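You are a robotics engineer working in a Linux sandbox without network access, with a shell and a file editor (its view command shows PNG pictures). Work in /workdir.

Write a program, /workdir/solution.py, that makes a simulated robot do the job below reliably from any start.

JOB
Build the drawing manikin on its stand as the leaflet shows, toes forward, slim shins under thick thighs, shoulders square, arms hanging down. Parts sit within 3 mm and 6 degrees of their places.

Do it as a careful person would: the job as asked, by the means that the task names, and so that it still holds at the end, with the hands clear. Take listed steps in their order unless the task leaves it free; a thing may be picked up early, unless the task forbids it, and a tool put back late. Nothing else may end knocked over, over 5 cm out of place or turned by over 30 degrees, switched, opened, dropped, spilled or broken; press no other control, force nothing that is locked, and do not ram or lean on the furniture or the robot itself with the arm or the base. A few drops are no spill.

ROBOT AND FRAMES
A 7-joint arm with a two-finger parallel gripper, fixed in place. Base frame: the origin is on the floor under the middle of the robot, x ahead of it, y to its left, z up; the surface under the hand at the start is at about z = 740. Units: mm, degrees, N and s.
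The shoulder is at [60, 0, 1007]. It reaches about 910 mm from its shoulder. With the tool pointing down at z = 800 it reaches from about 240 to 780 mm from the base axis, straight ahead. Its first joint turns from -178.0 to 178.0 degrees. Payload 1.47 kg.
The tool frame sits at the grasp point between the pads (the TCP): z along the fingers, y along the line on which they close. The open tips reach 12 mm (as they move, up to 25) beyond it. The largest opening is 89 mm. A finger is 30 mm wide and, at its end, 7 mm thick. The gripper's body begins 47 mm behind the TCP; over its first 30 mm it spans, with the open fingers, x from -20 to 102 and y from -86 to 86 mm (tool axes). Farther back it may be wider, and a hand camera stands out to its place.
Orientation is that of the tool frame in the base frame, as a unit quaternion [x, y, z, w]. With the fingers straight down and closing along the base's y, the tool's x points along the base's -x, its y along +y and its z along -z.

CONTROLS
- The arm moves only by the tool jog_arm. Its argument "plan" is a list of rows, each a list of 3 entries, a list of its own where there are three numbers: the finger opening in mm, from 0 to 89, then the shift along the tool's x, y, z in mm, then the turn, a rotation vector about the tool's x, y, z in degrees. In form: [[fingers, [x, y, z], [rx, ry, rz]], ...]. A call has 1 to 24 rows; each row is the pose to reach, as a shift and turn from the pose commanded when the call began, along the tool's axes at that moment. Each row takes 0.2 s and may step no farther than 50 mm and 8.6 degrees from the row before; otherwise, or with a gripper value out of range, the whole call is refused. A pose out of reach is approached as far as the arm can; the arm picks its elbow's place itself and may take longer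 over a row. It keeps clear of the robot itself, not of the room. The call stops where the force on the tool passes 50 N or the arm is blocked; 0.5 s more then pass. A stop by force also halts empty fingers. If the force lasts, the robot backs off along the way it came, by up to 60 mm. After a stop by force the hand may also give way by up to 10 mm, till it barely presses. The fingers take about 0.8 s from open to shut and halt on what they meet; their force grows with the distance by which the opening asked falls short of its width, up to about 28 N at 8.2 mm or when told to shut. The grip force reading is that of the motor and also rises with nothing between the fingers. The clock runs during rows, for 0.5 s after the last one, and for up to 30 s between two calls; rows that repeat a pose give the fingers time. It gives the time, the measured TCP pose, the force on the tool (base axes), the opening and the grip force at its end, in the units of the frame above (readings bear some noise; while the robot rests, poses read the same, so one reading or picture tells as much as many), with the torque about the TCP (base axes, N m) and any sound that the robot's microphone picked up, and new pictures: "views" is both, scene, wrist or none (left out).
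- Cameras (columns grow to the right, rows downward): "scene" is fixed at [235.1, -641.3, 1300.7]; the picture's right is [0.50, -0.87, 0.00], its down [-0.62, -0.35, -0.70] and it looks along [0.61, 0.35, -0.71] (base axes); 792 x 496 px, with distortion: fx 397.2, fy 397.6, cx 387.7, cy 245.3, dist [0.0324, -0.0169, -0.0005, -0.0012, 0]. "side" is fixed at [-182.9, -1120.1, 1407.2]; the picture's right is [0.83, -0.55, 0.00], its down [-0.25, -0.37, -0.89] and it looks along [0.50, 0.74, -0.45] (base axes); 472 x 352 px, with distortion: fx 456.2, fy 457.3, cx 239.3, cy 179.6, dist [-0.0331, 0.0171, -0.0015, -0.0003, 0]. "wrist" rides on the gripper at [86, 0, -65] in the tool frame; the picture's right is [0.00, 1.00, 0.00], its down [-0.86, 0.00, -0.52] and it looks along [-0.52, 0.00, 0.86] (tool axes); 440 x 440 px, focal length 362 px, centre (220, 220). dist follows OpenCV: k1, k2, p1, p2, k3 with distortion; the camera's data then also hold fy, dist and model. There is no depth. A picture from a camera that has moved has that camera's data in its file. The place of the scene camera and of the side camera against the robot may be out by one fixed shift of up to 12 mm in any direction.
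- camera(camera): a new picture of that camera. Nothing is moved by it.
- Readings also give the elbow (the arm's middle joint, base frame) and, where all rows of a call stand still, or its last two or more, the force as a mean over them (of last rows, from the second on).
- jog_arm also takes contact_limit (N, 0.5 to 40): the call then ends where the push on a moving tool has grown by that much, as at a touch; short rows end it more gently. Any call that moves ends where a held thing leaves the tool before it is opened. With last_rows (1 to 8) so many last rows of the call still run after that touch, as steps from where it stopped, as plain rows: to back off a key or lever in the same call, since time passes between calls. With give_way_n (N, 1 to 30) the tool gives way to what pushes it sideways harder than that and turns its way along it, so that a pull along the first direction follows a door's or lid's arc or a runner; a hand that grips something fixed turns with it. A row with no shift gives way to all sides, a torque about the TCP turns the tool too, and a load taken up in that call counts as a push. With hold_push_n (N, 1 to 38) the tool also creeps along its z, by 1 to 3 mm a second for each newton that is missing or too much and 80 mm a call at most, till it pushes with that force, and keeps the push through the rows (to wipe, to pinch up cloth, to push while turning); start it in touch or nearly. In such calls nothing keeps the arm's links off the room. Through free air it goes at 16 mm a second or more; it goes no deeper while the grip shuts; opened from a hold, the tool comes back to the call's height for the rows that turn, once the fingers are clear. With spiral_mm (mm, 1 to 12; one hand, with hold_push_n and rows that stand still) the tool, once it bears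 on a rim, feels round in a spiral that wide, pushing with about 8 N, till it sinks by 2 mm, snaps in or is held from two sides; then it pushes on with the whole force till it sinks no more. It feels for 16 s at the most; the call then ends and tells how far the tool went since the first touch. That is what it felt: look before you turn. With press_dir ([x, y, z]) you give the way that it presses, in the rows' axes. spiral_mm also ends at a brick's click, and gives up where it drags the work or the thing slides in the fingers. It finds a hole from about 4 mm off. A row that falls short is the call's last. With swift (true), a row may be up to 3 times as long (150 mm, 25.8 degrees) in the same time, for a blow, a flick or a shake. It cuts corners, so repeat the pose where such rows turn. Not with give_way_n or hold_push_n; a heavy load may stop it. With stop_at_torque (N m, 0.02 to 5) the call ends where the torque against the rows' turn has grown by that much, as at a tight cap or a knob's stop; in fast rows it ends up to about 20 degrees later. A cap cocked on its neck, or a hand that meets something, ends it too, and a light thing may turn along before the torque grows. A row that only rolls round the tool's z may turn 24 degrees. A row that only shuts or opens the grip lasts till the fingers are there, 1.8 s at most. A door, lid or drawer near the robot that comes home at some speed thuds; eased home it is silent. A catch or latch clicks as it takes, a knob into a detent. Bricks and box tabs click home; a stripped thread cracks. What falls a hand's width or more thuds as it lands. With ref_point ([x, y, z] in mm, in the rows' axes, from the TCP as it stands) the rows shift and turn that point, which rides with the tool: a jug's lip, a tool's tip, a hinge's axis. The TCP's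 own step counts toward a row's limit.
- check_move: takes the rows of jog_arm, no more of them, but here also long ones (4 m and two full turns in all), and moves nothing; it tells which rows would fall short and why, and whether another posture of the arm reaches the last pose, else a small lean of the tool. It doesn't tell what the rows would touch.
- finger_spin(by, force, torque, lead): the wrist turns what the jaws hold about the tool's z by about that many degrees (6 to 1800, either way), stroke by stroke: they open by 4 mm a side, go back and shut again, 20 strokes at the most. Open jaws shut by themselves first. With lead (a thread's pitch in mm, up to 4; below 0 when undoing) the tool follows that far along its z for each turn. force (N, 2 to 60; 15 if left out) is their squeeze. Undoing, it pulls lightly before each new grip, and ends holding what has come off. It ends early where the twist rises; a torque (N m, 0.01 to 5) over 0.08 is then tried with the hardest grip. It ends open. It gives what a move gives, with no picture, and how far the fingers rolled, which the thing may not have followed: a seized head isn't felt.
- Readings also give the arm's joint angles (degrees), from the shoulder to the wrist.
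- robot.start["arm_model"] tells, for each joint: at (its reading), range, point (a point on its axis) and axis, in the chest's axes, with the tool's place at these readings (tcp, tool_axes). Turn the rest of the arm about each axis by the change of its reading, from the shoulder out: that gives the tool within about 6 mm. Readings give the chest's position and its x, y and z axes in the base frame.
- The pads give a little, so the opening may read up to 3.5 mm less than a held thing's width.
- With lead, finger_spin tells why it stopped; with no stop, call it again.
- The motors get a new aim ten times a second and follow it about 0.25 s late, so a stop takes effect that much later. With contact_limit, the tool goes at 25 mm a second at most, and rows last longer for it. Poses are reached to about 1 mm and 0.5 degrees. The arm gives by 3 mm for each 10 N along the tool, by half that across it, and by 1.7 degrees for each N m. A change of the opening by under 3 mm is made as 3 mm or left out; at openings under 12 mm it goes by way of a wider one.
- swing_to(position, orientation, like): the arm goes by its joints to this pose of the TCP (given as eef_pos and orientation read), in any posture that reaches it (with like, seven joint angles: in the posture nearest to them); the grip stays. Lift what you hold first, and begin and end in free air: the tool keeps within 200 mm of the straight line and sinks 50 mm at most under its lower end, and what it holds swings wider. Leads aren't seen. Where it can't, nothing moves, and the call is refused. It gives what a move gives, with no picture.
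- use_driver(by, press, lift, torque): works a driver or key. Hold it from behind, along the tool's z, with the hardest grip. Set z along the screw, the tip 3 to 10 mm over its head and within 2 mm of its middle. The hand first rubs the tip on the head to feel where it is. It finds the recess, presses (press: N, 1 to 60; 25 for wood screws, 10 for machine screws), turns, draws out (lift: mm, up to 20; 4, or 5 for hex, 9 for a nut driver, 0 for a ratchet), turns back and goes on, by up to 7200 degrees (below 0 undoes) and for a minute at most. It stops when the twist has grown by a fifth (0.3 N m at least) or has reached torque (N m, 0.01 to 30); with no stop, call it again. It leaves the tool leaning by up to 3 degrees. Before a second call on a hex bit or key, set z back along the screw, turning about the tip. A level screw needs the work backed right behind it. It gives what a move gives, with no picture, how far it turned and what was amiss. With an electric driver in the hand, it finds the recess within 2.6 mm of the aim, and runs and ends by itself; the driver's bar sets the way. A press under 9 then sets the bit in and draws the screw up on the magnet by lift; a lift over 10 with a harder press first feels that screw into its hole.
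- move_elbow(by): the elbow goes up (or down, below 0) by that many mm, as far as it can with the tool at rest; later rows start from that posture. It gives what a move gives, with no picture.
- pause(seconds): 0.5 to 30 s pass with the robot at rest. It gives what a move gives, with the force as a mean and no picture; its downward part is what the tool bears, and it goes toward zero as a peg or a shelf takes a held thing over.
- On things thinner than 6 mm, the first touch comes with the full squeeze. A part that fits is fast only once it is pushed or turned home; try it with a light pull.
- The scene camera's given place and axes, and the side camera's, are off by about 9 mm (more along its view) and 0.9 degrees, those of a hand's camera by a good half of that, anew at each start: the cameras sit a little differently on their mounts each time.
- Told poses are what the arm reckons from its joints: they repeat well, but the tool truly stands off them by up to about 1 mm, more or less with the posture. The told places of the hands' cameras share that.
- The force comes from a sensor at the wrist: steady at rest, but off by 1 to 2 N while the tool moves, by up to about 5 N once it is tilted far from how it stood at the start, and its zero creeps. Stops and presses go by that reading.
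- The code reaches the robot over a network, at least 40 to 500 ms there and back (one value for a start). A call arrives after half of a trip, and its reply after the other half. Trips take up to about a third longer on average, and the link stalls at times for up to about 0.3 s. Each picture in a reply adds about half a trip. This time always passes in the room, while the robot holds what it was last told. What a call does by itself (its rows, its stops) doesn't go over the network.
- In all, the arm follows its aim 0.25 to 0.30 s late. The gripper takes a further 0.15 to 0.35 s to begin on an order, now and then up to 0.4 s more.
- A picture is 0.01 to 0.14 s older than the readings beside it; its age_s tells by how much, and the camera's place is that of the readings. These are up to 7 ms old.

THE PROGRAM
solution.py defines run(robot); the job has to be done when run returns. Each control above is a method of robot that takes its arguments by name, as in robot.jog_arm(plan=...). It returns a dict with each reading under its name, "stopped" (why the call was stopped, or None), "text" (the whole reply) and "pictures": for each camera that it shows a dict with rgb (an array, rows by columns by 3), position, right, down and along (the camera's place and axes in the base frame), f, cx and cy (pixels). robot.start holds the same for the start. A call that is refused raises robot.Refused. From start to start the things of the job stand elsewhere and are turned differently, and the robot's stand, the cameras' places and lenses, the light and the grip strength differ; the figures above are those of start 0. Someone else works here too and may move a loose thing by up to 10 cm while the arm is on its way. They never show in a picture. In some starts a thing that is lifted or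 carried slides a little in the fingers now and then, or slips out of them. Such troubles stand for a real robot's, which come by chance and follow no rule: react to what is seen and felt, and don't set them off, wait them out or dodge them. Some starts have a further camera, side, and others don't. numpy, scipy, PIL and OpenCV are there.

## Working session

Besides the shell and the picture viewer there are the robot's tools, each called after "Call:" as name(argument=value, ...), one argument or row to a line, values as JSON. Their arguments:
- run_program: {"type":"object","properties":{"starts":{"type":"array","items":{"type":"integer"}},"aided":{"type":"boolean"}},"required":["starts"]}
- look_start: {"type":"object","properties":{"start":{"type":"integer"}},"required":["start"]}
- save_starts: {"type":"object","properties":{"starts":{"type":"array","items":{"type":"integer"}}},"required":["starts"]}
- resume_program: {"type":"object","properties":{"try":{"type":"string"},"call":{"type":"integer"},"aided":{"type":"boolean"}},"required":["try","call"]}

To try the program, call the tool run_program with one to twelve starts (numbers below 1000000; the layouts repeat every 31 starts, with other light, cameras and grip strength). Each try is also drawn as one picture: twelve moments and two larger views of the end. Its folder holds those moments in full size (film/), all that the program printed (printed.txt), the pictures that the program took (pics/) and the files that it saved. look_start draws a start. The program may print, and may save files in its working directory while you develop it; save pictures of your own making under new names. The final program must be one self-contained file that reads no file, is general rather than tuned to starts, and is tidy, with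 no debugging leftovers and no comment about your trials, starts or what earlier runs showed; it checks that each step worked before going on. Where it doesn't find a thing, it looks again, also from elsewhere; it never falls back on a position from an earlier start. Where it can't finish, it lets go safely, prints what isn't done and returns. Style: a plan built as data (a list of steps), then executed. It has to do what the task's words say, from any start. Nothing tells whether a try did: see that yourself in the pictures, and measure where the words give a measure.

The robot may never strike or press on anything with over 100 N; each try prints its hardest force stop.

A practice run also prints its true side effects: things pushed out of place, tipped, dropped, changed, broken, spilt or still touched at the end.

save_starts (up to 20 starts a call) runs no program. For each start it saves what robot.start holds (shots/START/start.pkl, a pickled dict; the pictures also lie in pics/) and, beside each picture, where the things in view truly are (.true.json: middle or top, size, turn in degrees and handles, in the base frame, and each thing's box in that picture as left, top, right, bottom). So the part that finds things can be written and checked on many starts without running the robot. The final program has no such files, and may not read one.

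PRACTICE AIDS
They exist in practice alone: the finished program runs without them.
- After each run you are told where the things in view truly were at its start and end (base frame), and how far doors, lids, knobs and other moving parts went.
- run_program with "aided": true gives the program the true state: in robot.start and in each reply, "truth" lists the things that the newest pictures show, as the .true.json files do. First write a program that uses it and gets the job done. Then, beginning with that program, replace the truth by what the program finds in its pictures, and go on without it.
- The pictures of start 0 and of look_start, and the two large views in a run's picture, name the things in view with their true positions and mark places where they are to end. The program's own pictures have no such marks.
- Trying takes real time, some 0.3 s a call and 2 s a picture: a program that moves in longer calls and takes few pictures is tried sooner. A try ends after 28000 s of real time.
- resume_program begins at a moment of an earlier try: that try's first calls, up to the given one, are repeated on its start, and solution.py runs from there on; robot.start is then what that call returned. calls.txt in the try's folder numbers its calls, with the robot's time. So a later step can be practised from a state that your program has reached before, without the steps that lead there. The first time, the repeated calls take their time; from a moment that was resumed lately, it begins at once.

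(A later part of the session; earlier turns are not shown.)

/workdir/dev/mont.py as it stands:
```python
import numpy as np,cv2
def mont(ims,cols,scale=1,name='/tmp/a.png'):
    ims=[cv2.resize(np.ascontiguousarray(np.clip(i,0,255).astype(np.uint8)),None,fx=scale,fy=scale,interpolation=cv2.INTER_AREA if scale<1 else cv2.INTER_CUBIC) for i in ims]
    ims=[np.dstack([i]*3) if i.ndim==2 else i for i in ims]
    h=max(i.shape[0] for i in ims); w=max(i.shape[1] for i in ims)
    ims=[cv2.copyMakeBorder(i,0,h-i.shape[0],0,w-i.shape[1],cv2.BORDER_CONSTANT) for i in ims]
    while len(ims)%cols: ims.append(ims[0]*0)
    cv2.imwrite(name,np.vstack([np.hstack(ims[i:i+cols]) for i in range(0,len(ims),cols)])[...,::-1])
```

```bash
cd /workdir/dev; cat src/5_scout.py
```

```text
# ---------------------------------------------------------------------------- looking

# Ways to vary a look that the arm can't take: bearing, slant and the factor on the distance.
LOOKS = np.array(sorted(
    product((0, 20, -20, 40, -40, 65, -65, 90, -90, 135, -135, 180),
            (0, -15, 15, -30, 30), (1, 0.85, 1.2, 1.45, 1.8)),
    key=lambda look: abs(look[0]) / 25 + abs(look[1]) / 12 + 6 * abs(np.log(look[2]))))
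# Places round the board, in its frame, at which to look for a part that is not on it.
SURROUNDINGS = [(-620, 0), (-400, 260), (-300, -260), (0, -260), (300, -260), (400, 260), (620, 0)]
# The heights of the figure's joints, and how far each may lean forwards or backwards.
JOINTS = (300, 238, 184, 106, 36)
BENDS = (0, 0.6, -0.6, 1.2, -1.2, 1.8, -1.8, 2.4, -2.4, 3, -3)
# Ways in which a part may have slid and pivoted between the fingers.
SLIDES = np.array(list(product((0, 6, -6), [0], (0, 4, 8), [0], (0, 9, -9, 20, -20, 35, -35), [0])))


class Scout:
    """Points the camera and keeps the room's list of things true to what it shows.

    parts holds the mounted parts by the names of their steps; the stand's pose is the
    figure's frame.
    """

    def __init__(self, robot, hand):
        self.robot, self.hand, self.room = robot, hand, hand.room
        self.eye, self.parts = Eye(hand, robot.start), {}
        self.sweeps, self.calibrated = 0, False

    def snap(self):
        self.hand.rest()
        reply = self.robot.camera(camera="wrist")
        log_view(self, reply)  #D
        return self.eye.view(reply["pictures"]["wrist"])

    def looks(self, point, bearings, distance, slant=31):
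        """Views of the point along about these bearings, slanted from the vertical."""
        room, views = self.room, []
        if self.hand.opening < OPEN:
            self.hand.grip(OPEN)
        obstacles = thinned(room.obstacles(), 8)
        for bearing in bearings:
            poses = (shift(point) @ turns(Z, bearing + LOOKS[:, 0] + 90)
                     @ turns(X, 180 - slant - LOOKS[:, 1])
                     @ shifts(Z, -distance * LOOKS[:, 2]) @ inv(self.eye.mount()))
            poses = poses[room.floor_space(poses, self.hand.width) > CLEAR]
            for some in np.split(poses, (12, 60)):
                joints = room.reach.solve(some)
                free = joints[room.space(joints, self.hand.width, obstacles) > 40]
                if len(free):
                    self.hand.travel(free[0])
                    views.append(self.snap())
                    break
        return views

    def sweep(self, places):
        """Views of these places on and around the board, along it in both directions."""
        board, views = self.room.board, []
        if carry(inv(board), origin(self.hand.pose))[0] > 0:
            places = places[::-1]
        along = heading(axis(board, 0))
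        for row, bearing in ((places, along), (places[::-1], along + 180)):
            for u, v in row:
                views += self.looks(carry(board, u * X + v * Y), [bearing], 400)
        return views

    # The figure

    def figure(self):
        return list(self.parts.values())

    def figure_views(self):
        height = max(carry(thing.home, thing.shape.points)[:, 2].max() for thing in self.figure())
        point = self.room.stand.point(Z * height / 2)
        return self.looks(point, heading(point) + np.array([-120, -40, 40, 120]),
                          max(230, 60 + 0.85 * height), 27 + height / 12)

    def fit_figure(self, views, stand_too=False):
        """Fits the mounted parts; if they are not in their places, as those of a bent figure."""
        start, supports = self.room.stand.pose, {}
        for bend in BENDS:
            supports[bend] = self.fit_bent(views, start, bend, stand_too)
            if all(thing.missed < 20 + thing.support for thing in self.figure()[1:]):
                return
        note("bends", list(supports.values()))  #D
        likeliest = max(BENDS, key=lambda bend: supports[bend] - 15 * abs(bend))
        self.fit_bent(views, start, likeliest, stand_too)

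    def fit_bent(self, views, start, bend, stand_too):
        """Fits the figure from a first guess; each part may sit loosely on the one below."""
        things = self.figure()
        for thing in things:
            thing.pose = thing.home
            for height in JOINTS:
                if height < thing.centre()[2]:
                    thing.pose = about(shift(Z * height), turn(X * bend)) @ thing.pose
            thing.pose = start @ thing.pose
        guesses = [Guess(things, start, STANDING)] if stand_too else []
        for number, thing in list(enumerate(things))[1:]:
            if thing.is_arm():
                shoulder = thing.pose @ shift(ARM_PIN * Z)
                guesses.append(Guess([thing], shoulder, (1, 0.3, 0.3, 5, 1.5, 0.1)))
                continue
            guesses.append(Guess([thing], thing.pose, (0.4, 0.4, 0.5, 1.5, 1.5, 4)))
            if thing.shape is not things[number - 1].shape:
                frame = start @ shift(0, 0, origin(thing.home)[2])
                guesses.append(Guess(things[number:], frame, (0.5, 0.5, 0.2, 0.7, 0.7, 0.7)))
        self.eye.fit(views, guesses, WIDE)
        return sum(thing.support for thing in things[1:])

    def misfit(self, thing):
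        """How far, in mm and degrees, a mounted part is from its place."""
        error = inv(self.room.stand.pose @ thing.home) @ thing.pose
        slim = thing.shape.round or thing.is_arm()
        turned = angle(axis(error, 2), Z) if slim else norm(turn_vector(error))
        return norm(carry(error, thing.shape.centre) - thing.shape.centre), turned

    def in_place(self, thing):
        return np.less(self.misfit(thing), (2.5, 5.5)).all()

    def stays(self, thing):
        """Whether the last fit found a mounted part, and near enough to its place to go on."""
        return thing.support > -15 and self.misfit(thing)[0] < 7

    def fit_load(self, view):
        """Fits the part in the fingers, where it may have slid or pivoted, and masks it."""
        hand, eye, thing = self.hand, self.eye, self.hand.load.thing
        frame = hand.pose @ shift(0, 0, finger_tip(hand.width) - 8)

        def support_from(slide, pivot=4):
            thing.pose = about(frame, motion(slide)) @ hand.pose @ hand.gripped
            eye.fit([view], [Guess([thing], frame, (2, 0.5, 0.4, 1, pivot, 2))], WIDE, shake=0.01)
            return thing.support - 0.5 * norm(slide[:3]) - 0.2 * norm(slide[3:])

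        unmoved = support_from(np.zeros(6), 0.6)
        if thing.match < 0.7 or thing.marks < -0.1:
            if support_from(max(SLIDES, key=support_from)) < unmoved + 15:
                support_from(np.zeros(6), 0.6)
            else:
                hand.gripped = inv(hand.pose) @ thing.pose
                note("slid")  #D
        if thing.is_arm():
            eye.search([view], [thing], thing.pose, turns(Z, np.arange(-45, 46, 1.5)))
            eye.fit([view], [Guess([thing], thing.pose, (0.01,) * 5 + (5,))], FINE, shake=0.01)
        note("load", thing.shape.name, vec(inv(frame) @ thing.pose @ inv(hand.pose @ hand.gripped) @ frame), thing.match, thing.marks, thing.support)  #D
        hand.load = Load(thing, inv(hand.pose) @ thing.pose)
        view.blocked |= grown(view.silhouette(thing), 4)
        return view

    # Taking stock

    def find_board(self):
        """Finds the board roughly in the first pictures, or in more from farther round."""
        cameras = ("scene", "wrist")
        pictures = [self.robot.start["pictures"][name] for name in cameras]
        for swing in (50, -100, 0):
            board = self.eye.find_board([View(picture) for picture in pictures],
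                                        shift(450, 0, TABLE_Z + BOARD_THICKNESS),
                                        np.array([900, 900]), 10, range(0, 180, 2))
            if board is not None:
                return board
            self.hand.swing(self.hand.joints + swing * np.eye(7)[0])
            pictures += [self.robot.camera(camera=name)["pictures"][name] for name in cameras]
        raise Trouble("the board is not to be seen")

    def find_stand(self, views):
        """Finds the stand with what it bears; returns closer views of it."""
        room, eye = self.room, self.eye
        if room.stand is None:
            room.stand = self.parts["stand"] = Thing(SHAPES["stand"], room.board)
            room.stand.home = np.eye(4)
        stand, things = room.stand, self.figure()
        room.things = list(things)
        if self.calibrated:
            eye.fit(views, [Guess(things, stand.pose, STANDING)])
        if stand.match < 0.6:
            patches = eye.footprints(views, WALNUT)
            if not patches or len(patches[0]) < 400:
                raise Trouble("the stand is not to be seen")
            moved = shift((patches[0].mean(0) - origin(stand.pose)) * (1, 1, 0))
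            for thing in things:
                thing.pose = moved @ thing.pose
        close, first = self.figure_views(), not self.calibrated
        eye.fit(views + close, [Guess(things, stand.pose, STANDING)], WIDE, calibrate=first)
        period = 180 if len(things) == 1 else 360
        eye.search(close, things, stand.pose, turns(Z, range(0, period, 3)))
        eye.fit(views + close, [Guess(things, stand.pose, STANDING)], FINE, calibrate=first)
        if stand.match < 0.5:
            raise Trouble("the stand is not to be made out")
        return close

    def find_mounted(self, views):
        """Lists as mounted the parts that the views show in their places."""
        self.fit_figure(views, stand_too=True)
        stand, known = self.room.stand, self.parts
        self.parts = {"stand": stand}
        for step in PLAN:
            if step.part and all(name in self.parts for name in step.on):
                thing = known.get(step.name) or Thing(SHAPES[step.part], stand.pose @ placed(step))
                thing.home = placed(step) if thing.home is None else thing.home
                note("filled", step.name, self.eye.filled(views, thing))  #D
                share = self.eye.filled(views, thing)
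                if share > 0.9 or step.name in known and not share < 0.6:
                    self.parts[step.name] = thing
        self.room.things = self.room.loose() + self.figure()
        if list(self.parts) != list(known):
            self.fit_figure(views, stand_too=True)

    def missing(self):
        return (Counter(SHAPES[step.part] for step in PLAN if step.part)
                - Counter(thing.shape for thing in self.room.things))

    def find_loose(self, views, closer, margin):
        """Adds the loose parts that are still missing; closer takes more views of each patch."""
        room, eye, found = self.room, self.eye, []
        patches = [patch for patch in eye.footprints(views, WOOD, room.things, margin)
                   if norm(patch.mean(0)[:2]) < 900
                   and cdist(patch[:, :2], room.leaflet[:, :2]).min(1).mean() > 10]
        for patch in patches[:16]:
            if not self.missing():
                break
            points = [patch.mean(0)]
            if closer:
                views += self.looks(points[0], heading(points[0]) + np.array([-70, 0, 70]), 240)
                offsets = patch - points[0]
                along = offsets @ np.linalg.svd(offsets, full_matrices=False)[2][0]
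                points += [patch[along > 0].mean(0), patch[along <= 0].mean(0)]
            shapes = list(self.missing())
            thing = max((eye.identify(views, point, shapes) for point in points), key=eye.credit)
            note("patch", len(patch), thing.shape.name, thing.centre(), thing.up(), eye.credit(thing), thing.match)  #D
            found.append(thing)
            if closer and eye.credit(thing) > 0.55:
                room.things.append(thing)
        for thing in sorted(found, key=eye.credit, reverse=True):
            if not closer and eye.credit(thing) > 0.72 and thing.shape in self.missing():
                room.things.append(thing)

    def take_stock(self):
        """Finds the board, the figure as far as it stands, and the loose parts."""
        room, eye = self.room, self.eye
        if room.board is None:
            room.set_board(self.find_board())
        self.sweeps += 1
        views = self.sweep([(u + 40 * ((self.sweeps - 1) % 3), 0) for u in range(-400, 321, 180)])
        eye.learn_colours(views)
        close = self.find_stand(views)
        views += close
        for view in views:
            eye.adjust(view)
        if not self.calibrated:
            yaws = np.arange(-5, 5.1, 0.5)
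            board = eye.find_board(views, room.board, np.array([600, 300]), 2.5, yaws)
            room.set_board(room.board if board is None else board)
            eye.learn_colours(views)
        self.find_mounted(close)
        self.find_loose(views, False, 150)
        if self.missing():
            self.find_loose(views, True, 150)
        if self.missing():
            views += self.sweep(SURROUNDINGS)
            self.find_loose(views, True, 330)
        if not self.calibrated:
            guesses = [Guess(self.figure(), room.stand.pose, STANDING)]
            guesses += [eye.freedom(thing, len(views)) for thing in room.loose()]
            eye.fit(views, guesses, calibrate=True)
        for thing in room.loose():
            if thing.shape.round and thing.up()[2] < 0.995:
                thing.pose = thing.pose @ turn(Z * (heading(thing.up()) + 90))
        room.studs = eye.find_studs(views)
        self.calibrated = True
        note("stock", vec(eye.error), origin(room.board), vec(room.stand.pose), [s.name for s in self.missing()], list(self.parts))  #D
```

```bash
cd /workdir/dev; cat src/6_builder.py
```

```text
# --------------------------------------------------------------------------- building

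# Where to feel for a pin, around the place at which it was seen; x is the camera's bearing.
PECKS = np.vstack([np.zeros((2, 3)),
                   carry(turns(Z, (0, 180, 60, 240, 120, 300)), 1.5 * X),
                   carry(turns(Z, (0, 180, 36, 216, 144, 324, 72, 252, 108, 288)), 2.9 * X)])


class Builder:
    """The plan's actions.

    way_out leads from where the hand works into free air. A ValueError counts among the
    troubles: it comes of pictures that leave a fit nothing to work on.
    """

    def __init__(self, robot):
        self.room = Room(Reach(robot.start))
        self.hand, self.planner = Hand(robot, self.room), Planner(self.room)
        self.scout = Scout(robot, self.hand)
        self.done, self.way_out, self.lay_with = set(), 0 * Z, Z
        self.troubles = (Trouble, ValueError, robot.Refused)

    def steps_left(self):
        return [step for step in PLAN
                if step.name not in (self.scout.parts if step.part else self.done)]

    # Handling

    def take(self, grasp, lift=CLEAR):
        """Looks at a part once more, grips and lifts it, unless it lies otherwise than thought."""
        hand, eye, thing = self.hand, self.scout.eye, grasp.thing
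        hand.grip(grasp.way.opening)
        hand.travel(grasp.pick.empty)
        view, before, self.lay_with = self.scout.snap(), thing.centre(), thing.up()
        eye.fit_loose([view], thing)
        if eye.stray_wood(view, thing.centre(), 90):
            raise Trouble(f"something new lies by the {thing.shape.name}")
        note("take", thing.shape.name, grasp.cost, grasp.way.cost, vec(grasp.hold), thing.centre() - before, thing.match, thing.support)  #D
        if thing.match < 0.55 or norm(thing.centre() - before) > 6:
            raise Trouble(f"the {thing.shape.name} is not where it was")
        if angle(thing.up(), self.lay_with) < 18:
            self.close_in(grasp)
            self.way_out = Z * CLEAR
            hand.move(shift(Z * lift) @ hand.aim, step=15)
            self.way_out = Z * (CLEAR - lift)

    def close_in(self, grasp):
        """Goes straight to the part and grips it."""
        hand, way = self.hand, grasp.way
        pose = grasp.thing.pose @ grasp.hold @ way.roll
        pose = shift(Z * max(2 - self.room.floor_space(pose[None], way.grip.width)[0], 0)) @ pose
        self.way_out = origin(hand.pose - pose)
        hand.move(shift(unit(self.way_out) * min(80, norm(self.way_out))) @ pose)
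        hand.move(pose, step=6, touch=5)
        self.close_on(grasp, way.roll)

    def close_on(self, grasp, roll):
        """Closes the fingers, which centre the part between them and right it by roll."""
        hand, thing, way = self.hand, grasp.thing, grasp.way
        hand.grip(0)
        note("width", hand.width, origin(hand.pose - hand.aim))  #D
        if not -4 < hand.width - way.grip.width < 2.5:
            hand.grip(way.opening)
            raise Trouble(f"the fingers missed the {thing.shape.name}")
        held = roll @ inv(hand.pose) @ thing.pose
        hand.gripped = shift(-Y * carry(held, way.grip.point)[1]) @ held
        hand.load = Load(thing, hand.gripped)

    def leave(self):
        """Opens the fingers and draws back.

        Beside a hung arm the inner finger keeps outwards, or it would drag the figure along.
        """
        hand, thing = self.hand, self.hand.load.thing
        hand.load = None
        hand.grip(min(hand.width + room_to_leave(thing.shape), OPEN))
        back = -15 * axis(hand.aim, 2)
        if thing.is_arm() and thing.home is not None:
            outward = axis(thing.pose, 0)
            hand.move(shift(1.2 * outward) @ hand.aim)
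            back += outward * max(3.5 - back @ outward, 0)
        hover = self.planner.hover(hand.aim[None], hand.opening)[0]
        self.way_out = origin(hover - hand.aim)
        hand.move(shift(back) @ hand.aim, step=2.5)
        hand.glide(hover, step=15)
        self.way_out = 0 * Z

    def set_down(self, goal):
        """Lowers the part in the fingers to the goal, or until it touches, and lets go."""
        hand = self.hand
        pose = goal @ inv(hand.load.pose)
        self.way_out = Z * CLEAR
        hand.glide(shift(Z * min(20, origin(hand.aim - pose)[2])) @ pose, step=20, touch=6)
        hand.glide(shift(-3 * Z) @ pose, step=1.5, touch=3)
        self.leave()

    def nudge(self, thing):
        """Pushes a part that the fingers can't get round a little way, and looks for it anew."""
        hand, (start, stop) = self.hand, self.planner.nudge(thing)
        hand.grip(0)
        hand.travel(start.empty)
        self.way_out = origin(hand.pose - start.pose)
        note("nudge", thing.shape.name, vec(start.pose), vec(stop.pose))  #D
        hand.move(start.pose, step=6, touch=5)
        hand.glide(stop.pose, step=3, touch=5)
        hand.glide(shift(self.way_out) @ hand.aim, step=8)
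        self.way_out = 0 * Z
        self.scout.take_stock()

    def put_aside(self):
        """Puts the part in the fingers on a free spot, however it sits in them."""
        hand, thing = self.hand, self.hand.load.thing
        self.scout.fit_load(self.scout.snap())
        goals, costs = self.planner.parking(thing, self.lay_with)
        poses, obstacles = goals @ inv(hand.load.pose), self.room.obstacles(but=[thing])
        places = self.planner.stations(poses, hand.width, hand.width + 8, obstacles, Z * CLEAR)
        costs += costs_of(places) + angle(axis(poses, 2), -Z) ** 2 / 100
        if costs.min() == np.inf:
            raise Trouble(f"there is no place to put the {thing.shape.name} down")
        hand.travel(places[costs.argmin()].laden)
        self.set_down(goals[costs.argmin()])

    def fetch(self, step):
        """Brings the step's part before its place, if need be by way of a better spot."""
        for patience in (130, 250, np.inf, np.inf, np.inf):
            first, *later = self.steps_left()
            if first != step:
                raise Trouble("the figure is not as it was left")
            grasp, direct = self.planner.next_grasp(self.room.stand.pose, step, later, patience)
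            if grasp.way:
                self.take(grasp)
            else:
                self.nudge(grasp.thing)
            if not self.hand.load:
                continue
            self.hand.travel(grasp.place.laden)
            if direct:
                return grasp
            self.scout.fit_load(self.scout.snap())
            self.set_down(grasp.goal)
            self.room.settle(grasp.thing)
            self.scout.eye.fit_loose([self.scout.snap()], grasp.thing, WIDE)
            note("parked", grasp.thing.up(), grasp.thing.match)  #D
            if grasp.thing.match < 0.6:
                self.scout.take_stock()
        raise Trouble(f"there is no good grip on the {step.part}")

    def sight(self, grasp, step, offsets):
        """Measures the part in the fingers and the figure, from two offsets and from the start."""
        hand, room, scout, views = self.hand, self.room, self.scout, []
        pose = room.reach.forward(grasp.place.laden[None])[0]
        joints = room.reach.follow(pose @ offsets, grasp.place.laden)
        obstacles = room.obstacles(but=[grasp.thing])
        free = joints[room.space(joints, hand.width, obstacles, hand.load) > 12]
        for posture in [*free[:2], grasp.place.laden]:
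            hand.travel(posture)
            views.append(scout.fit_load(scout.snap()))
        scout.fit_figure(views, stand_too=step.on == ["stand"])
        note("sight", len(views), [(name, vec(inv(room.stand.pose @ scout.parts[name].home) @ scout.parts[name].pose), scout.parts[name].match, scout.parts[name].support) for name in step.on])  #D
        grip = grasp.way.grip
        aside, _, ahead = carry(hand.load.pose, np.array(grip.point))
        if (grasp.thing.support < -15 or norm(turn_vector(hand.load.pose @ grasp.hold)) > 25
                or abs(aside) > max(grip.asides) + 3 or ahead > finger_tip(grip.width) + 1
                or step.action == "hang" and grasp.thing.marks < -0.2):
            raise Trouble(f"the {step.part} sits badly in the fingers")
        if not all(scout.stays(scout.parts[name]) for name in step.on):
            raise Trouble("the figure is not as it was left")

    def finish(self, step, grasp):
        """Lets go of a mounted part and checks that it stays."""
        scout, thing = self.scout, grasp.thing
        thing.home = inv(self.room.stand.pose) @ grasp.goal
        scout.parts[step.name] = thing
        self.leave()
        scout.fit_figure([scout.snap()])
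        note("after", step.name, vec(inv(self.room.stand.pose @ thing.home) @ thing.pose), scout.misfit(thing), thing.match, thing.support)  #D
        if not scout.stays(thing):
            raise Trouble(f"the {step.name} did not stay in its place")

    def give_up(self):
        """Puts down what is in the fingers; if there is no other way, just where the hand is."""
        with suppress(*self.troubles):
            self.free_hand(None)
        with suppress(*self.troubles):
            if self.hand.load:
                self.hand.glide(shift(-500 * Z) @ self.hand.aim, step=5, touch=4)
                self.leave()

    # The plan's actions

    def free_hand(self, step):
        """Backs out and puts down what is still in the fingers after a trouble."""
        hand, room = self.hand, self.room
        if hand.load:
            load, hand.load = hand.load, None
            hand.grip(0)
            if hand.width > 2.5:
                hand.load = load
            else:
                room.things.remove(load.thing)
        hand.glide(shift(self.way_out) @ hand.aim, step=5)
        self.way_out = 0 * Z
        if hand.load:
            self.put_aside()

    def take_stock(self, step):
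        self.scout.take_stock()

    def set_stand(self, step):
        """Turns the stand, if need be, to where the hand can reach both shoulders."""
        stand = self.room.stand
        if len(self.scout.parts) > 1:
            return
        degrees = self.planner.stand_turn(stand)
        note("turn", degrees)  #D
        if degrees:
            grasp = self.planner.twist(stand, degrees)
            self.take(grasp, lift=3)
            self.hand.move(about(stand.pose, turn(Z * degrees)) @ self.hand.aim)
            self.set_down(shift(-3 * Z) @ level(stand.pose))
            stand.pose = shift(0, 0, origin(grasp.goal - stand.pose)[2]) @ level(stand.pose)
            self.scout.fit_figure(self.scout.figure_views(), stand_too=True)
            note("stand", vec(inv(grasp.goal) @ stand.pose), stand.match, stand.marks)  #D
            if stand.match < 0.5 or norm(turn_vector(inv(grasp.goal) @ stand.pose)) > 8:
                raise Trouble("the stand did not turn with the hand")
        if axis(stand.pose, 1) @ origin(stand.pose) < 0:
            stand.pose = stand.pose @ turn(Z * 180)

    def set_upright(self, step):
        """Straightens the figure if it has come to lean."""
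        body = [thing for thing in self.scout.figure() if not thing.is_arm()]
        top = max(body, key=self.scout.misfit)
        if self.scout.misfit(top)[0] > 4:
            self.set_right(top)
            self.scout.find_mounted(self.scout.figure_views())

    def set_right(self, thing):
        """Moves a mounted part to its place; those under it follow as it is lifted a little."""
        grasp = self.planner.mounted_grasp(thing)
        self.hand.grip(grasp.way.opening)
        self.hand.travel(grasp.pick.empty)
        self.close_in(grasp)
        if not thing.is_arm():
            for pose in (thing.pose, grasp.goal):
                self.push(pose, (0, 0, 2), 2, touch=6)
        self.push(grasp.goal, (0, 0, 0), 1, touch=4)
        self.leave()

    def stack(self, step):
        """Lowers a part over the pin, or the two pins, below it."""
        hand = self.hand
        grasp = self.fetch(step)
        home = inv(self.room.stand.pose) @ grasp.goal
        for pecks in (PECKS[:8], PECKS, PECKS):
            self.sight(grasp, step, shifts(Y, (55, -55, 35, -35)))
            grasp = grasp._replace(goal=self.room.stand.pose @ home)
            self.way_out = Z * (step.depth + STAND_OFF)
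            entry = self.over_pins(step, grasp.goal)
            if self.feel_for_pin(entry, pecks) and self.seat(step, grasp):
                return self.finish(step, grasp)
            rise = Z * (origin(grasp.place.pose - hand.aim) + self.way_out)
            hand.move(shift(rise) @ hand.aim, step=6)
            self.way_out = 0 * Z
        raise Trouble(f"the {step.name} does not go on its pin")

    def over_pins(self, step, goal):
        """The pose in which the part's holes meet the tips of the pins as they were seen."""
        owners = [self.scout.parts[name] for name in step.on]
        tips = np.array([nearest(owner.point(owner.shape.tips), origin(goal)) for owner in owners])
        across = tips[0] - tips[-1] if len(tips) > 1 else axis(goal, 0)
        twist = wrap(heading(across) - heading(axis(goal, 0)), 180)
        note("pins", tips.mean(0) - origin(goal), twist)  #D
        return shift(tips.mean(0) - origin(goal)) @ goal @ turn(Z * twist)

    def feel_for_pin(self, entry, pecks):
        """Dips the part at one spot after the other until it sinks over the pin.

        The camera can't tell well how far off the part is; the first touch does.
        """
        hand = self.hand
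        pose = entry @ inv(hand.load.pose)
        ray = origin(entry - pose @ self.scout.eye.mount())
        hand.move(shift(12 * Z) @ pose, step=15)
        for number, offset in enumerate(carry(turn(Z * heading(ray)), pecks)):
            if not hand.glide(shift(offset + 2.5 * Z) @ pose, step=3, touch=3):
                hand.glide(shift(offset - 6.5 * Z) @ pose, step=0.75, touch=3)
            height = origin(hand.pose - pose)[2]
            note("peck", pecks[number][:2], origin(hand.pose - pose) @ turn(Z * heading(ray))[:3, :3])  #D
            if height < -4.5:
                return True
            hand.move(shift(Z * max(2.5 - height, 2.5)) @ hand.aim)
            if number == 0:
                pose = shift(ray / min(ray[2], -norm(ray) / 2) * np.clip(height, -1.5, 6)) @ pose
        return False

    def seat(self, step, grasp):
        """Pushes the part down its pin; tells whether it is on it.

        A part that binds is never pulled back, for it would lift the figure. Where the pin
        has come through a short part, it hides it, and the depth alone tells.
        """
        thing, goal, height = grasp.thing, grasp.goal, grasp.thing.shape.points[:, 2].max()
        for force in (4, 6, 9, 14):
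            beside = origin(thing.pose - goal) * (1, 1, 0)
            self.push(shift(beside / 2) @ goal, (0, 0, -5), 1.2, touch=force)
            note("seat", force, vec(inv(goal) @ thing.pose))  #D
            if not -1.5 < origin(thing.pose - goal)[2] < step.depth - height:
                self.scout.fit_load(self.scout.snap())
            error = inv(goal) @ thing.pose
            note("seated", vec(error))  #D
            if norm(origin(error)[:2]) > 4 or angle(axis(error, 2), Z) > 9:
                return False
            if origin(error)[2] < 2:
                return True
            if force > 4:
                self.regrip(step, grasp)
        self.leave()
        raise Trouble(f"the {step.name} binds on its pin")

    def regrip(self, step, grasp):
        """Lets the part settle on its pin, and takes it anew."""
        hand, eye, thing = self.hand, self.scout.eye, grasp.thing
        hand.load = None
        hand.grip(hand.width + 8)
        self.way_out = origin(self.planner.hover(hand.aim[None], hand.opening)[0] - hand.aim)
        view, thing.pose = self.scout.snap(), grasp.goal
        eye.search([view], [thing], grasp.goal, shifts(Z, np.arange(0, step.depth, 0.7)))
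        eye.fit([view], [Guess([thing], thing.pose, (0.7, 0.7, 2, 0.1, 0.1, 10))], WIDE)
        note("regrip", vec(inv(grasp.goal) @ thing.pose), thing.match)  #D
        if thing.match < 0.4:
            raise Trouble(f"the {step.name} did not stay on its pin")
        hand.move(thing.pose @ grasp.hold, step=3, touch=4)
        self.close_on(grasp, np.eye(4))

    def hang(self, step):
        """Brings an arm's pin into the shoulder's hole.

        The figure yields to the pin without a force to feel, so the camera has to tell
        whether the pin is in. It sees least well how far forward the hole is.
        """
        grasp = self.fetch(step)
        goal, inward = grasp.goal, np.cross(Z, -grasp.hold[0, :3])
        offsets = shift(15, 0, -10) @ turns(inward, (32, 24, 16, 8, 0))
        for aside in (0, 0, 1.5, -1.5, 2.8, -2.8):
            self.sight(grasp, step, offsets)
            holes = self.scout.parts["chest"].point(SHOULDER * [(1, 1, 1), (-1, 1, 1)])
            mouth = nearest(holes, origin(goal))
            entry = shift(mouth - carry(goal, ARM_PIN)) @ goal @ shift(Y * aside)
            note("mouth", aside, origin(inv(goal) @ entry))  #D
            self.way_out = axis(goal, 0) * (step.depth + STAND_OFF)
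            self.push(entry, (5, 0, 0), 8)
            note("before", origin(inv(entry) @ grasp.thing.pose))  #D
            self.ease(entry, -6)
            if self.pin_gap(grasp) < step.depth - 3:
                return self.work_in(step, grasp, shift(Z * origin(entry - goal)[2]) @ goal)
            self.push(entry, (5, 0, 0), 1)
            self.push(entry, (STAND_OFF, 0, 0), 10)
            self.way_out = 0 * Z
        raise Trouble(f"the {step.name} does not find its hole")

    def push(self, frame, offset, step, touch=None):
        """Moves the part in the fingers to the offset from the frame; tells if it was stopped."""
        return self.hand.glide(frame @ shift(offset) @ inv(self.hand.load.pose), step, touch)

    def ease(self, frame, along):
        """Leans the arm's pin on the figure and moves it up and down a little.

        Whenever the pin comes level with the hole, the figure's weight slides it farther on.
        """
        self.push(frame, (along, 0, 0), 1.2)
        for rise in (1.6, -1.2, 1, 0):
            stop = self.push(frame, (along, 0, rise), 0.35, touch=3)  #D
            note("ease", rise, stop, origin(inv(frame) @ self.hand.load.thing.pose))  #D
            continue  #D
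            self.push(frame, (along, 0, rise), 0.35, touch=3)

    def pin_gap(self, grasp):
        """How much of the pin of the arm in the fingers shows outside the chest."""
        scout, arm = self.scout, grasp.thing
        view, upper = scout.snap(), [scout.parts["chest"], scout.parts["head"]]
        view.blocked |= grown(view.silhouette(arm), 4)
        figure = arm.pose @ inv(grasp.goal) @ self.room.stand.pose
        for thing in scout.figure()[3:]:
            thing.pose = figure @ thing.home
        scout.eye.search([view], upper, arm.pose, shifts(X, np.arange(1, -21, -0.4)))
        gap = -origin(inv(arm.pose) @ (upper[0].pose - figure @ upper[0].home))[0]
        note("gap", gap)  #D
        return gap

    def work_in(self, step, grasp, home):
        """Pushes the caught pin home, which also brings the figure upright."""
        self.ease(home, 4)
        along = -0.3
        for past, allowed in ((3, 1.3), (5, 1.3), (7, 2.3)):
            self.ease(home, -past)
            self.push(home, (along, 0, 0), 1)
            gap = self.pin_gap(grasp)
            if gap < allowed:
                return self.finish(step, grasp)
            along = max(along - gap, -2.5)
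        raise Trouble(f"the {step.name} does not go home")

    def inspect(self, step):
        """Looks at the figure from all round, and sets right what is out of place."""
        scout = self.scout
        for _ in range(5):
            scout.find_mounted(scout.figure_views())
            if self.steps_left() != [step]:
                raise Trouble("a part has come off")
            for name, thing in scout.parts.items():  #D
                note("final", name, vec(inv(self.room.stand.pose @ thing.home) @ thing.pose), scout.misfit(thing), thing.match)  #D
            amiss = [name for name, thing in scout.parts.items() if not scout.in_place(thing)]
            if not amiss:
                return
            self.set_right(scout.parts["head" if "head" in amiss else amiss[0]])
        raise Trouble("not in place: " + ", ".join(amiss))


def run(robot):
    """Does the plan's steps in order; after a trouble it starts over with what is left."""
    builder, failures = Builder(robot), Counter()
    begin(builder)  #D
    while steps := builder.steps_left():
        step = steps[0]
        note("STEP", step.name)  #D
        try:
            getattr(builder, step.action)(step)
            builder.done.add(step.name)
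        except builder.troubles as trouble:
            print(f"{step.name}: {trouble}")
            note("TROUBLE", trouble, *([] if isinstance(trouble, Trouble) else [traceback.format_exc()]))  #D
            builder.done.clear()
            failures[step.name] += 1
            if failures[step.name] == TRIES:
                builder.give_up()
                print("Not done:", ", ".join(left.name for left in steps if left.part) or step.name)
                return
    print("The manikin is built.")
```

```bash
cd /workdir/dev; cat src/4_grasps.py; cat devtail.py; cat rv.py
```

```text
# ----------------------------------------------------------------------------- grasps

# A way to hold a shape: the tool's poses in the part's frame, one for each closing direction.
# The open tool stands askew by roll; the part rights itself as the fingers close.
Way = namedtuple("Way", "cost grip opening holds roll")
# Where the tool takes or leaves a part: its pose there, and the postures from which it
# gets there along a straight line, empty and laden.
Station = namedtuple("Station", "cost pose empty laden")
Grasp = namedtuple("Grasp", "cost thing way hold pick place goal")
NO_GRASP = Grasp(np.inf, *[None] * 6)

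STAND_OFF = 42.0        # how far from its pin or hole a part is held for aiming


def costs_of(stations):
    return np.array([station.cost for station in stations])


def cheapest(grasps):
    return min(grasps, key=lambda grasp: grasp.cost, default=NO_GRASP)


def awkwardness(points):
    """A cost for places that are near the robot or far from it."""
    return np.abs(norm(points[..., :2], axis=-1) - 520) / 10


def room_to_leave(shape):
    return 4.5 if shape.name == "arm" else 8.0


def holds_of(grip, pitch, aside=0, bite=1):
    frames = shift(grip.point) @ turns(Z, np.subtract(grip.directions, 90)) @ DOWN
    return frames @ turn(Y * pitch) @ shift(aside, 0, bite * grip.bite - finger_tip(grip.width))


@cache
def ways_to_hold(shape):
    ways = []
    for grip in shape.grips:
        for pitch, aside, bite in product(grip.pitches, grip.asides, (1, 0.7, 0.35)):
            holds, opening = holds_of(grip, pitch, aside, bite), grip.width + 10
            if box_distance(folded(carry(inv(holds[0]), shape.cloud)), gripper_boxes(opening)) > 2:
                cost = grip.cost + abs(aside) + 25 * (1 - bite) + 6 * (pitch < 0)
                pivot = shift(carry(inv(holds[0]), np.array(grip.point)))
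                rolls = [0] if shape.round or abs(pitch) > 30 else [0, 9, -9, 18, -18]
                for roll in rolls:
                    askew = about(pivot, turn(X * roll))
                    ways.append(Way(cost + 6 * abs(roll), grip, opening, holds, askew))
                ways.append(Way(cost + 45, grip, grip.width + 4.5, holds, np.eye(4)))
    return ways


class Planner:
    """Chooses how to hold a part so that the arm can both take it and bring it to its goal."""

    def __init__(self, room):
        self.room, self.reach = room, room.reach

    def hover(self, poses, opening):
        """Where the empty hand stands before it goes straight to the poses."""
        back = poses @ shift(-55 * Z)
        up = Z - axis(poses, 1) * axis(poses, 1)[:, 2:]
        lift = np.maximum(CLEAR - self.room.floor_space(back, opening), 15)
        return shift(up * lift[:, None]) @ back

    def stations(self, poses, width, opening, obstacles, line):
        """The stations at the poses, which the laden hand leaves or enters along line.

        Coming from the side, the inner finger may just brush the waist.
        """
        room, reach, line = self.room, self.reach, np.broadcast_to(line, (len(poses), 3))
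        brush = 3 if norm(line[0, :2]) > 20 else 0
        stations = [Station(np.inf, pose, None, None) for pose in poses]
        gaps = np.minimum(room.gripper_space(poses, opening, obstacles) + brush,
                          5 * room.floor_space(poses, width) - 8)
        numbers = np.flatnonzero(gaps > 1)
        joints = reach.solve(poses[numbers])
        numbers, joints = (rows[np.isfinite(joints[:, 0])] for rows in (numbers, joints))
        if not len(numbers):
            return stations
        gaps = np.minimum(gaps[numbers], room.arm_space(joints, obstacles) - 5)
        poses, costs, ends = poses[numbers], reach.strain(joints), []
        to_hover = origin(self.hover(poses, opening) - poses)
        for way_out, fingers in ((to_hover, opening), (line[numbers], width)):
            posture = joints
            for share in (0.25, 0.55, 1):
                posture = reach.follow(shift(share * way_out) @ poses, posture)
                gaps = np.minimum(gaps, room.space(posture, fingers, obstacles) + brush)
            ends.append(posture)
        for number, cost, gap, empty, laden in zip(numbers, costs, gaps, *ends):
            if gap > 1:
                stations[number] = Station(cost + 90 / gap, stations[number].pose, empty, laden)
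        return stations

    def best(self, thing, goals, line, costs=0):
        """The cheapest grasp that brings the thing along line to one of the goals.

        The fingers had best point down; where the line is level, they must end up level.
        """
        shape, obstacles, options = thing.shape, self.room.obstacles(but=[thing]), []
        for way in ways_to_hold(shape):
            poses = thing.pose @ way.holds @ way.roll
            picks = way.cost + angle(axis(poses, 2), -Z) ** 2 / 100
            picks[self.room.floor_space(poses, way.grip.width) < 1.8] = np.inf
            slants = angle(axis(goals @ way.holds[:, None], 2), -Z)
            places = costs + (slants ** 2 / 100 if line[2] > 20
                              else np.where(np.abs(slants - 90) < 7, 0, np.inf))
            options.append(((picks + places.min(1)).min(), way, poses, picks, places))
        best = NO_GRASP
        for least, way, poses, pick_costs, place_costs in sorted(options, key=lambda o: o[0]):
            if least + 12 >= best.cost:
                break
            width = way.grip.width
            picks = self.stations(poses, width, way.opening, obstacles, CLEAR * Z)
            pick_costs = pick_costs + costs_of(picks)
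            for i in np.argsort(pick_costs)[:1 if shape.round else None]:
                totals = pick_costs[i] + place_costs[i]
                if totals.min() >= best.cost:
                    continue
                totals[self.room.floor_space(goals @ way.holds[i], width) < 1.8] = np.inf
                worth = np.flatnonzero(totals < min(best.cost, totals.min() + 80))
                if len(worth):
                    places = self.stations(goals[worth] @ way.holds[i], width,
                                           width + room_to_leave(shape), obstacles, line)
                    cost, j, place = min(zip(totals[worth] + costs_of(places), worth, places))
                    if cost < best.cost:
                        best = Grasp(cost, thing, way, way.holds[i], picks[i], place, goals[j])
        return best

    def arm_costs(self, figures, step):
        """The costs of bringing an arm to the figures, held from its back or from its front."""
        grips = SHAPES["arm"].grips[:2]
        spine = carry(figures[0], np.outer(range(0, 360, 10), Z))
        obstacles, goals = np.vstack([self.room.fixed, spine]), figures @ placed(step)
        line, width = axis(goals, 0) * (step.depth + STAND_OFF), grips[0].width
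        costs = [[costs_of(self.stations(goals @ hold, width, width, obstacles, line))
                  for hold in holds_of(grip, 90)] for grip in grips]
        return np.minimum(costs, 100).mean(0)

    def stand_turn(self, stand):
        """By how much to turn the stand so that the hand can bring both arms from the side."""
        degrees = np.arange(-100, 101, 5)
        figures = stand.pose @ turns(Z, degrees)
        left, right = (self.arm_costs(figures, step) for step in PLAN if step.action == "hang")
        costs = gaussian_filter1d(left + right[::-1], 1.2)
        costs = costs.min(0) + 0.1 * costs.max(0) + np.abs(degrees) / 10 + 5 * (degrees != 0)
        return degrees[2:-2][costs[2:-2].argmin()]

    def twist(self, stand, degrees):
        """A grasp of the stand's pins with which the wrist can turn it that far."""
        obstacles = self.room.obstacles(but=[stand])
        poses = stand.pose @ turns(Z, np.linspace(0, degrees, 6))
        ways = sorted(ways_to_hold(stand.shape), key=lambda way: way.cost + 99 * way.holds[0, 2, 2])
        for way in ways:
            for hold in way.holds:
                stops = self.stations(poses @ hold, way.grip.width, way.opening, obstacles, 30 * Z)
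                if (costs_of(stops).max() < np.inf
                        and np.abs(np.diff([stop.laden for stop in stops], axis=0)).max() < 45):
                    return Grasp(0, stand, way, hold, stops[0], stops[-1], poses[-1])
        raise Trouble("the stand can't be turned")

    def mounted_grasp(self, thing):
        """The cheapest grasp of a mounted part, to set it right.

        An arm is best taken between its front and its back: that brings it plumb for sure.
        """
        obstacles, goal = self.room.obstacles(but=[thing]), self.room.stand.pose @ thing.home
        line, best = axis(goal, 0) * 30 if thing.is_arm() else Z, NO_GRASP
        for way in sorted(ways_to_hold(thing.shape), key=lambda way: way.cost):
            if way.cost < best.cost:
                poses = thing.pose @ way.holds
                picks = self.stations(poses, way.grip.width, way.opening, obstacles, line)
                for hold, pick in zip(way.holds, picks):
                    cost = way.cost + pick.cost + angle(axis(pick.pose, 2), -Z) / 3
                    cost += 150 * thing.is_arm() * abs(axis(hold, 1) @ X)
                    if cost < best.cost:
                        best = Grasp(cost, thing, way, hold, pick, pick, goal)
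        if best is NO_GRASP:
            raise Trouble(f"the {thing.shape.name} is out of the hand's reach")
        return best

    def parking(self, thing, up, flip=False):
        """Poses on free spots of the board for a part that lay with up on top, and their costs.

        The part had best stand; an arm had best lie with its pin down, on the same side or,
        to flip, on the other. Chance decides between equals, so that a part laid down twice
        does not lie the same.
        """
        room, shape = self.room, thing.shape
        wanted = (-Y if flip == (up[1] > 0) else Y) if thing.is_arm() else Z
        radius = norm(shape.points - shape.centre, axis=1).max()
        spots = plane(room.board, BOARD_SIZE / 2 - radius - 10, 25).reshape(-1, 3)
        gaps = KDTree(room.obstacles()[:, :2]).query(spots[:, :2])[0]
        gaps = np.minimum(gaps, norm(spots - origin(room.stand.pose), axis=1) - 110)
        spot_costs = 2 * np.maximum(radius + 50 - gaps, 0) + awkwardness(spots)
        rests, goals, costs = [up, *shape.rests, *shape.tipped], [], []
        for _ in range(2):
            spot = spots[spot_costs.argmin()]
            for rest, yaw, drop in product(rests, range(0, 360, 45), (0, 9, 18)):
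                goals.append(shape.resting(rest, yaw, *spot[:2], spot[2] + drop))
                costs.append(spot_costs.min() + 3 * drop + 300 * (1 - wanted @ rest) ** 2
                             + 150 * thing.is_arm() * max(-rest[0], 0))
            spot_costs[norm(spots - spot, axis=1) < 120] = np.inf
        return np.array(goals), costs + RANDOM.uniform(0, 15, len(costs))

    def park(self, thing, flip=False):
        goals, costs = self.parking(thing, thing.up(), flip)
        return self.best(thing, goals, CLEAR * Z, costs)

    def nudge(self, thing):
        """Two stations between which the shut fingers push a part to where it has more room."""
        room, centre, cloud = self.room, thing.centre(), carry(thing.pose, thing.shape.cloud)
        others, options = room.obstacles(but=[thing]), []
        tools = turns(Z, range(0, 360, 30))[:, None] @ DOWN @ turns(Y, (0, 20, -20, 45, -45))
        tools = tools.reshape(-1, 4, 4) @ shift(-finger_tip(0) * Z)
        for way in carry(turns(Z, range(0, 360, 30)), X):
            gaps = KDTree(others).query(cloud + np.multiply.outer((0, 12, 25, 45), [way]))[0].min(1)
            end = centre + 45 * way
            if gaps.min() < min(gaps[0], 6) - 2 or room.floor(end) > room.floor(centre):
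                continue
            in_line = cloud[np.abs((cloud - centre) @ np.cross(way, Z)) < 15]
            poses = shift(centre + way * (((in_line - centre) @ way).min() - 18)) @ tools
            poses = shifts(Z, 3.5 - room.floor_space(poses, 0)) @ poses
            too_high = carry(poses, corners(gripper_boxes(0)[:1]))[..., 2].min(1) > centre[2] + 2
            starts = self.stations(poses, 0, 0, np.vstack([others, cloud]), 30 * Z)
            stops = self.stations(shift(55 * way) @ poses, 0, 0, others, 30 * Z)
            costs = (costs_of(starts) + costs_of(stops) + angle(axis(poses, 2), -Z) ** 2 / 100
                     + 2 * awkwardness(end) - min(gaps[-1], 40) + RANDOM.uniform(0, 15))
            costs[too_high] = np.inf
            options += [(cost, start, stop) for cost, start, stop in zip(costs, starts, stops)
                        if cost < np.inf and np.abs(start.laden - stop.laden).max() < 45]
        if not options:
            raise Trouble(f"the {thing.shape.name} is out of the hand's reach")
        return min(options, key=lambda option: option[0])[1:]

    def next_grasp(self, figure, step, later, patience):
        """The grasp that mounts the step's part or, failing that, one that makes it easier.

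        later lists the steps that are still to come; patience is the highest cost of a
        grasp that is taken without more ado. Also tells which of the two it is. Where there
        is neither, the grasp names the part but has no way to hold it.
        """
        loose = self.room.loose()
        things = [thing for thing in loose if thing.shape.name == step.part]
        if not things:
            raise Trouble(f"no {step.part} is to be seen")
        fallen = [thing for thing in loose if norm((thing.centre() - origin(figure))[:2]) < 60]
        if fallen and fallen[0] not in things:
            parked = self.park(fallen[0])
            if parked is not NO_GRASP:
                return parked, False
        things = [thing for thing in things if thing in fallen] or things
        goals = figure @ placed(step) @ turns(Z, SHAPES[step.part].symmetry)
        line, flip = Z * max(step.depth + STAND_OFF, CLEAR - step.place[2]), False
        if step.action == "hang":
            line = axis(goals[0], 0) * (step.depth + STAND_OFF)
            sides = [step] + [other for other in later if other.action == "hang"]
            costs = [self.arm_costs(figure[None], side)[:, 0] for side in sides]
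            things = min(permutations(things), key=lambda arms: sum(
                cost[int(arm.up()[1] > 0)] for cost, arm in zip(costs, arms)))[:1]
            flip = costs[0][int(things[0].up()[1] > 0)] > min(99, costs[0].min() + 30)
        direct = cheapest(self.best(thing, goals, line) for thing in things)
        if direct.cost < patience:
            return direct, True
        parked = cheapest(self.park(thing, flip) for thing in things)
        if direct.cost < parked.cost + 60:
            return direct, True
        if parked is NO_GRASP:
            parked = cheapest(self.park(neighbour) for neighbour in loose
                              if 0 < norm(neighbour.centre() - things[0].centre()) < 130)
        return parked._replace(thing=parked.thing or things[0]), False


import pickle, time, os, sys, traceback
np.set_printoptions(precision=2, suppress=True, linewidth=220)
T0, NV, B = time.time(), [0], []
def vec(T): return np.r_[origin(T), turn_vector(T)]
def fmt(x):
    if isinstance(x, (float, np.floating)): return "%.2f" % x
    if isinstance(x, (list, tuple)): return "(" + " ".join(map(fmt, x)) + ")"
    return str(x)
def note(*a):
    with open("notes.txt", "a") as f: print("%4d %3d" % (time.time() - T0, NV[0]), *map(fmt, a), file=f)
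def begin(b): B.append(b); pickle.dump(dict(b.hand.robot.start), open("start.pkl", "wb"))
def log_view(s, reply):
    NV[0] += 1; h, e, r = s.hand, s.eye, s.room
    names = {id(t): n for n, t in s.parts.items()}
    d = dict(gripped=h.gripped, aim=h.aim, opening=h.opening, pic=reply["pictures"]["wrist"], truth=reply.get("truth"), pose=h.pose, joints=h.joints, width=h.width, error=e.error, white=e.white, vividness=e.vividness, board=r.board, studs=r.studs,
             things=[(t.shape.name, t.pose, t.home, names.get(id(t)), bool(h.load and h.load[0] is t)) for t in r.things])
    os.makedirs("v", exist_ok=True); pickle.dump(d, open("v/%03d.pkl" % NV[0], "wb"))
_read0 = Hand._read
def _read1(self, reply):
    if reply.get("stopped"):
        with open("stops.txt", "a") as f: print("%4d %3d" % (time.time() - T0, NV[0]), np.round(reply["eef_pos"]), reply["gripper_width"], np.round(reply["ft_force"], 1), reply["stopped"], file=f)
    if "sound" in reply.get("text", "").lower() or "thud" in reply.get("text", ""):
        with open("stops.txt", "a") as f: print("%4d %3d" % (time.time() - T0, NV[0]), "SOUND", [l for l in reply["text"].splitlines() if "thud" in l or "sound" in l.lower()], file=f)
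    return _read0(self, reply)
Hand._read = _read1
from vis import *
import vis,glob
def fmt(x):
    if isinstance(x, (float, np.floating)): return "%.2f" % x
    if isinstance(x, (list, tuple)): return "(" + " ".join(map(fmt, x)) + ")"
    return str(x)
vis.note=lambda *a:print(*map(fmt,a)); vis.vec=vec=lambda T:np.r_[origin(T),turn_vector(T)]
def rd(run): return run if '/' in run else glob.glob(f'/workdir/runs/{run.replace("_","_start")}')[0]
def state(run,n):
    d=rd(run); st=pickle.load(open(d+'/start.pkl','rb')); D=pickle.load(open(d+'/v/%03d.pkl'%n,'rb'))
    b=Builder(type('R',(),dict(start=st,Refused=KeyError))); r,h,s=b.room,b.hand,b.scout; e=s.eye
    r.set_board(D['board']); r.studs=D['studs']; e.error,e.white,e.vividness=D['error'],D['white'],D['vividness']; h.pose=h.aim=D['pose']; h.joints=D['joints']; h.width=D['width']; P={}
    for name,pose,home,step,held in D['things']:
        t=Thing(SHAPES[name],pose); t.home=home; r.things.append(t)
        if step: P[step]=t
        if held: h.load=Load(t,inv(h.pose)@t.pose); h.gripped=D.get("gripped",h.load[1])
    s.parts={p.name:P[p.name] for p in PLAN if p.name in P}; r.stand=P.get('stand'); b.truth=D['truth']
    return b,e.view(D['pic'])
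def getview(b,run,n):
    D=pickle.load(open(rd(run)+'/v/%03d.pkl'%n,'rb')); b.hand.width=D["width"]; b.hand.pose=D["pose"]; return b.scout.eye.view(D['pic'])
def tr(run,n,names=None):
    D=pickle.load(open(rd(run)+'/v/%03d.pkl'%n,'rb')); return [(t['name'][8:],t['centre'],t['yaw'],t['tilt']) for t in D['truth'] or [] if not names or t['name'][8:] in names]
if __name__=='__main__':
    ims=[]
    for n in map(int,sys.argv[2:]):
        b,v=state(sys.argv[1],n); im=np.ascontiguousarray(draw(b.scout.eye,v,b.room.things,S=2 if len(sys.argv)<7 else 1)); cv2.putText(im,str(n),(5,20),0,.7,(255,0,0),2); ims.append(im)
    mont(ims,2 if len(ims)<5 else 4)
```

View /tmp/a.png

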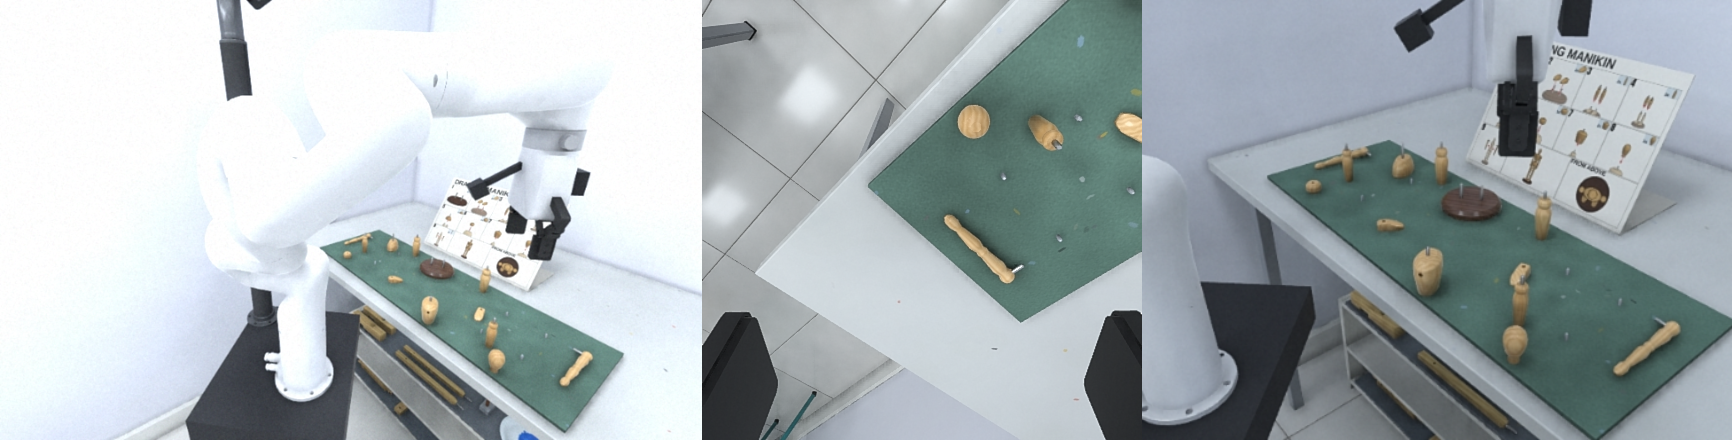

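```bash
cd /workdir; ls runs/039_start105 runs/039_start105/pics | head -40; ls shots | tr '\n' ' '; cat dev/vis.py; cat dev/build.py
```

```text
runs/039_start105:
calls.txt
film
film.png
notes.txt
pics
printed.txt
solution.py
start.pkl

runs/039_start105/pics:
000_scene.json
000_scene.png
000_side.json
000_side.png
000_wrist.json
000_wrist.png
003_scene.json
003_scene.png
004_wrist.json
004_wrist.png
006_scene.json
006_scene.png
007_wrist.json
007_wrist.png
009_scene.json
009_scene.png
010_wrist.json
010_wrist.png
013_scene.json
013_scene.png
014_wrist.json
014_wrist.png
016_scene.json
016_scene.png
017_wrist.json
017_wrist.png
019_scene.json
019_scene.png
020_wrist.json
0 1 10 11 12 13 14 15 16 17 18 19 2 20 21 22 23 24 25 26 27 28 29 3 30 31 32 35 39 4 40 41 5 6 7 8 9 import sys,time,pickle,os
src=''.join(open('/workdir/dev/src/'+f).read() for f in sorted(os.listdir('/workdir/dev/src')) if f[0] in '123456')
for a,b in getattr(sys,'PATCH',[]): assert a in src,a; src=src.replace(a,b)
open(f'/tmp/m{os.getpid()}.py','w').write(src); exec(compile(src,f'/tmp/m{os.getpid()}.py','exec'))
from mont import mont
np.set_printoptions(precision=2,suppress=True,linewidth=200)
def load(path):
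    D=pickle.load(open(path,'rb')); st=D['start']; room=Room(Reach(st)); hand=Hand(type('R',(),dict(start=st,Refused=KeyError)),room); eye=Eye(hand,st)
    return D,room,hand,eye
def truths(L):
    T={}
    for l in L:
        for t in l['truth'] or []: T[tuple(t['centre'])]=dict(t,name=t['name'][8:])
    return list(T.values())
def draw(eye,view,things,S=2,reach=3,box=None):
    im=cv2.resize(np.clip(view.rgb,0,255).astype(np.uint8),None,fx=S,fy=S,interpolation=cv2.INTER_CUBIC)
    c,_=cv2.findContours(cv2.resize(np.uint8(view.blocked),None,fx=S,fy=S,interpolation=cv2.INTER_NEAREST),cv2.RETR_LIST,cv2.CHAIN_APPROX_NONE); cv2.drawContours(im,c,-1,(0,120,255),1); P=[]
    for t,o in eye._outlines(view,things,eye._others(view,things)):
        e=eye._edges(view,o,reach); P.append(o.pixels)
        for p,m in zip(o.pixels,e): cv2.circle(im,tuple(np.int32((p+.5)*S)),1 if S>2 else 0,(0,255,255) if abs(m)<1.3 else (255,0,255) if np.isfinite(m) else (255,0,0),-1)
    if box and P:
        c=(np.vstack(P).min(0)+np.vstack(P).max(0))/2*S; im=cv2.getRectSubPix(im,(box,box),tuple(c))
    return im[::-1,::-1]
import os,sys,re
src=''.join(open('/workdir/dev/src/'+f).read() for f in sorted(os.listdir('/workdir/dev/src')) if f.endswith('.py'))
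if 'final' in sys.argv: src=''.join(l for l in src.splitlines(True) if not l.rstrip().endswith('#D'))
else: src='import os; os.environ["OMP_NUM_THREADS"]=os.environ["OPENBLAS_NUM_THREADS"]="1"\n'*0+src+open('/workdir/dev/devtail.py').read()+(open(sys.argv[1]).read() if len(sys.argv)>1 else '')
compile(src,'s','exec'); open('/workdir/solution.py','w').write(src); print(len(src.splitlines()),'lines')
```

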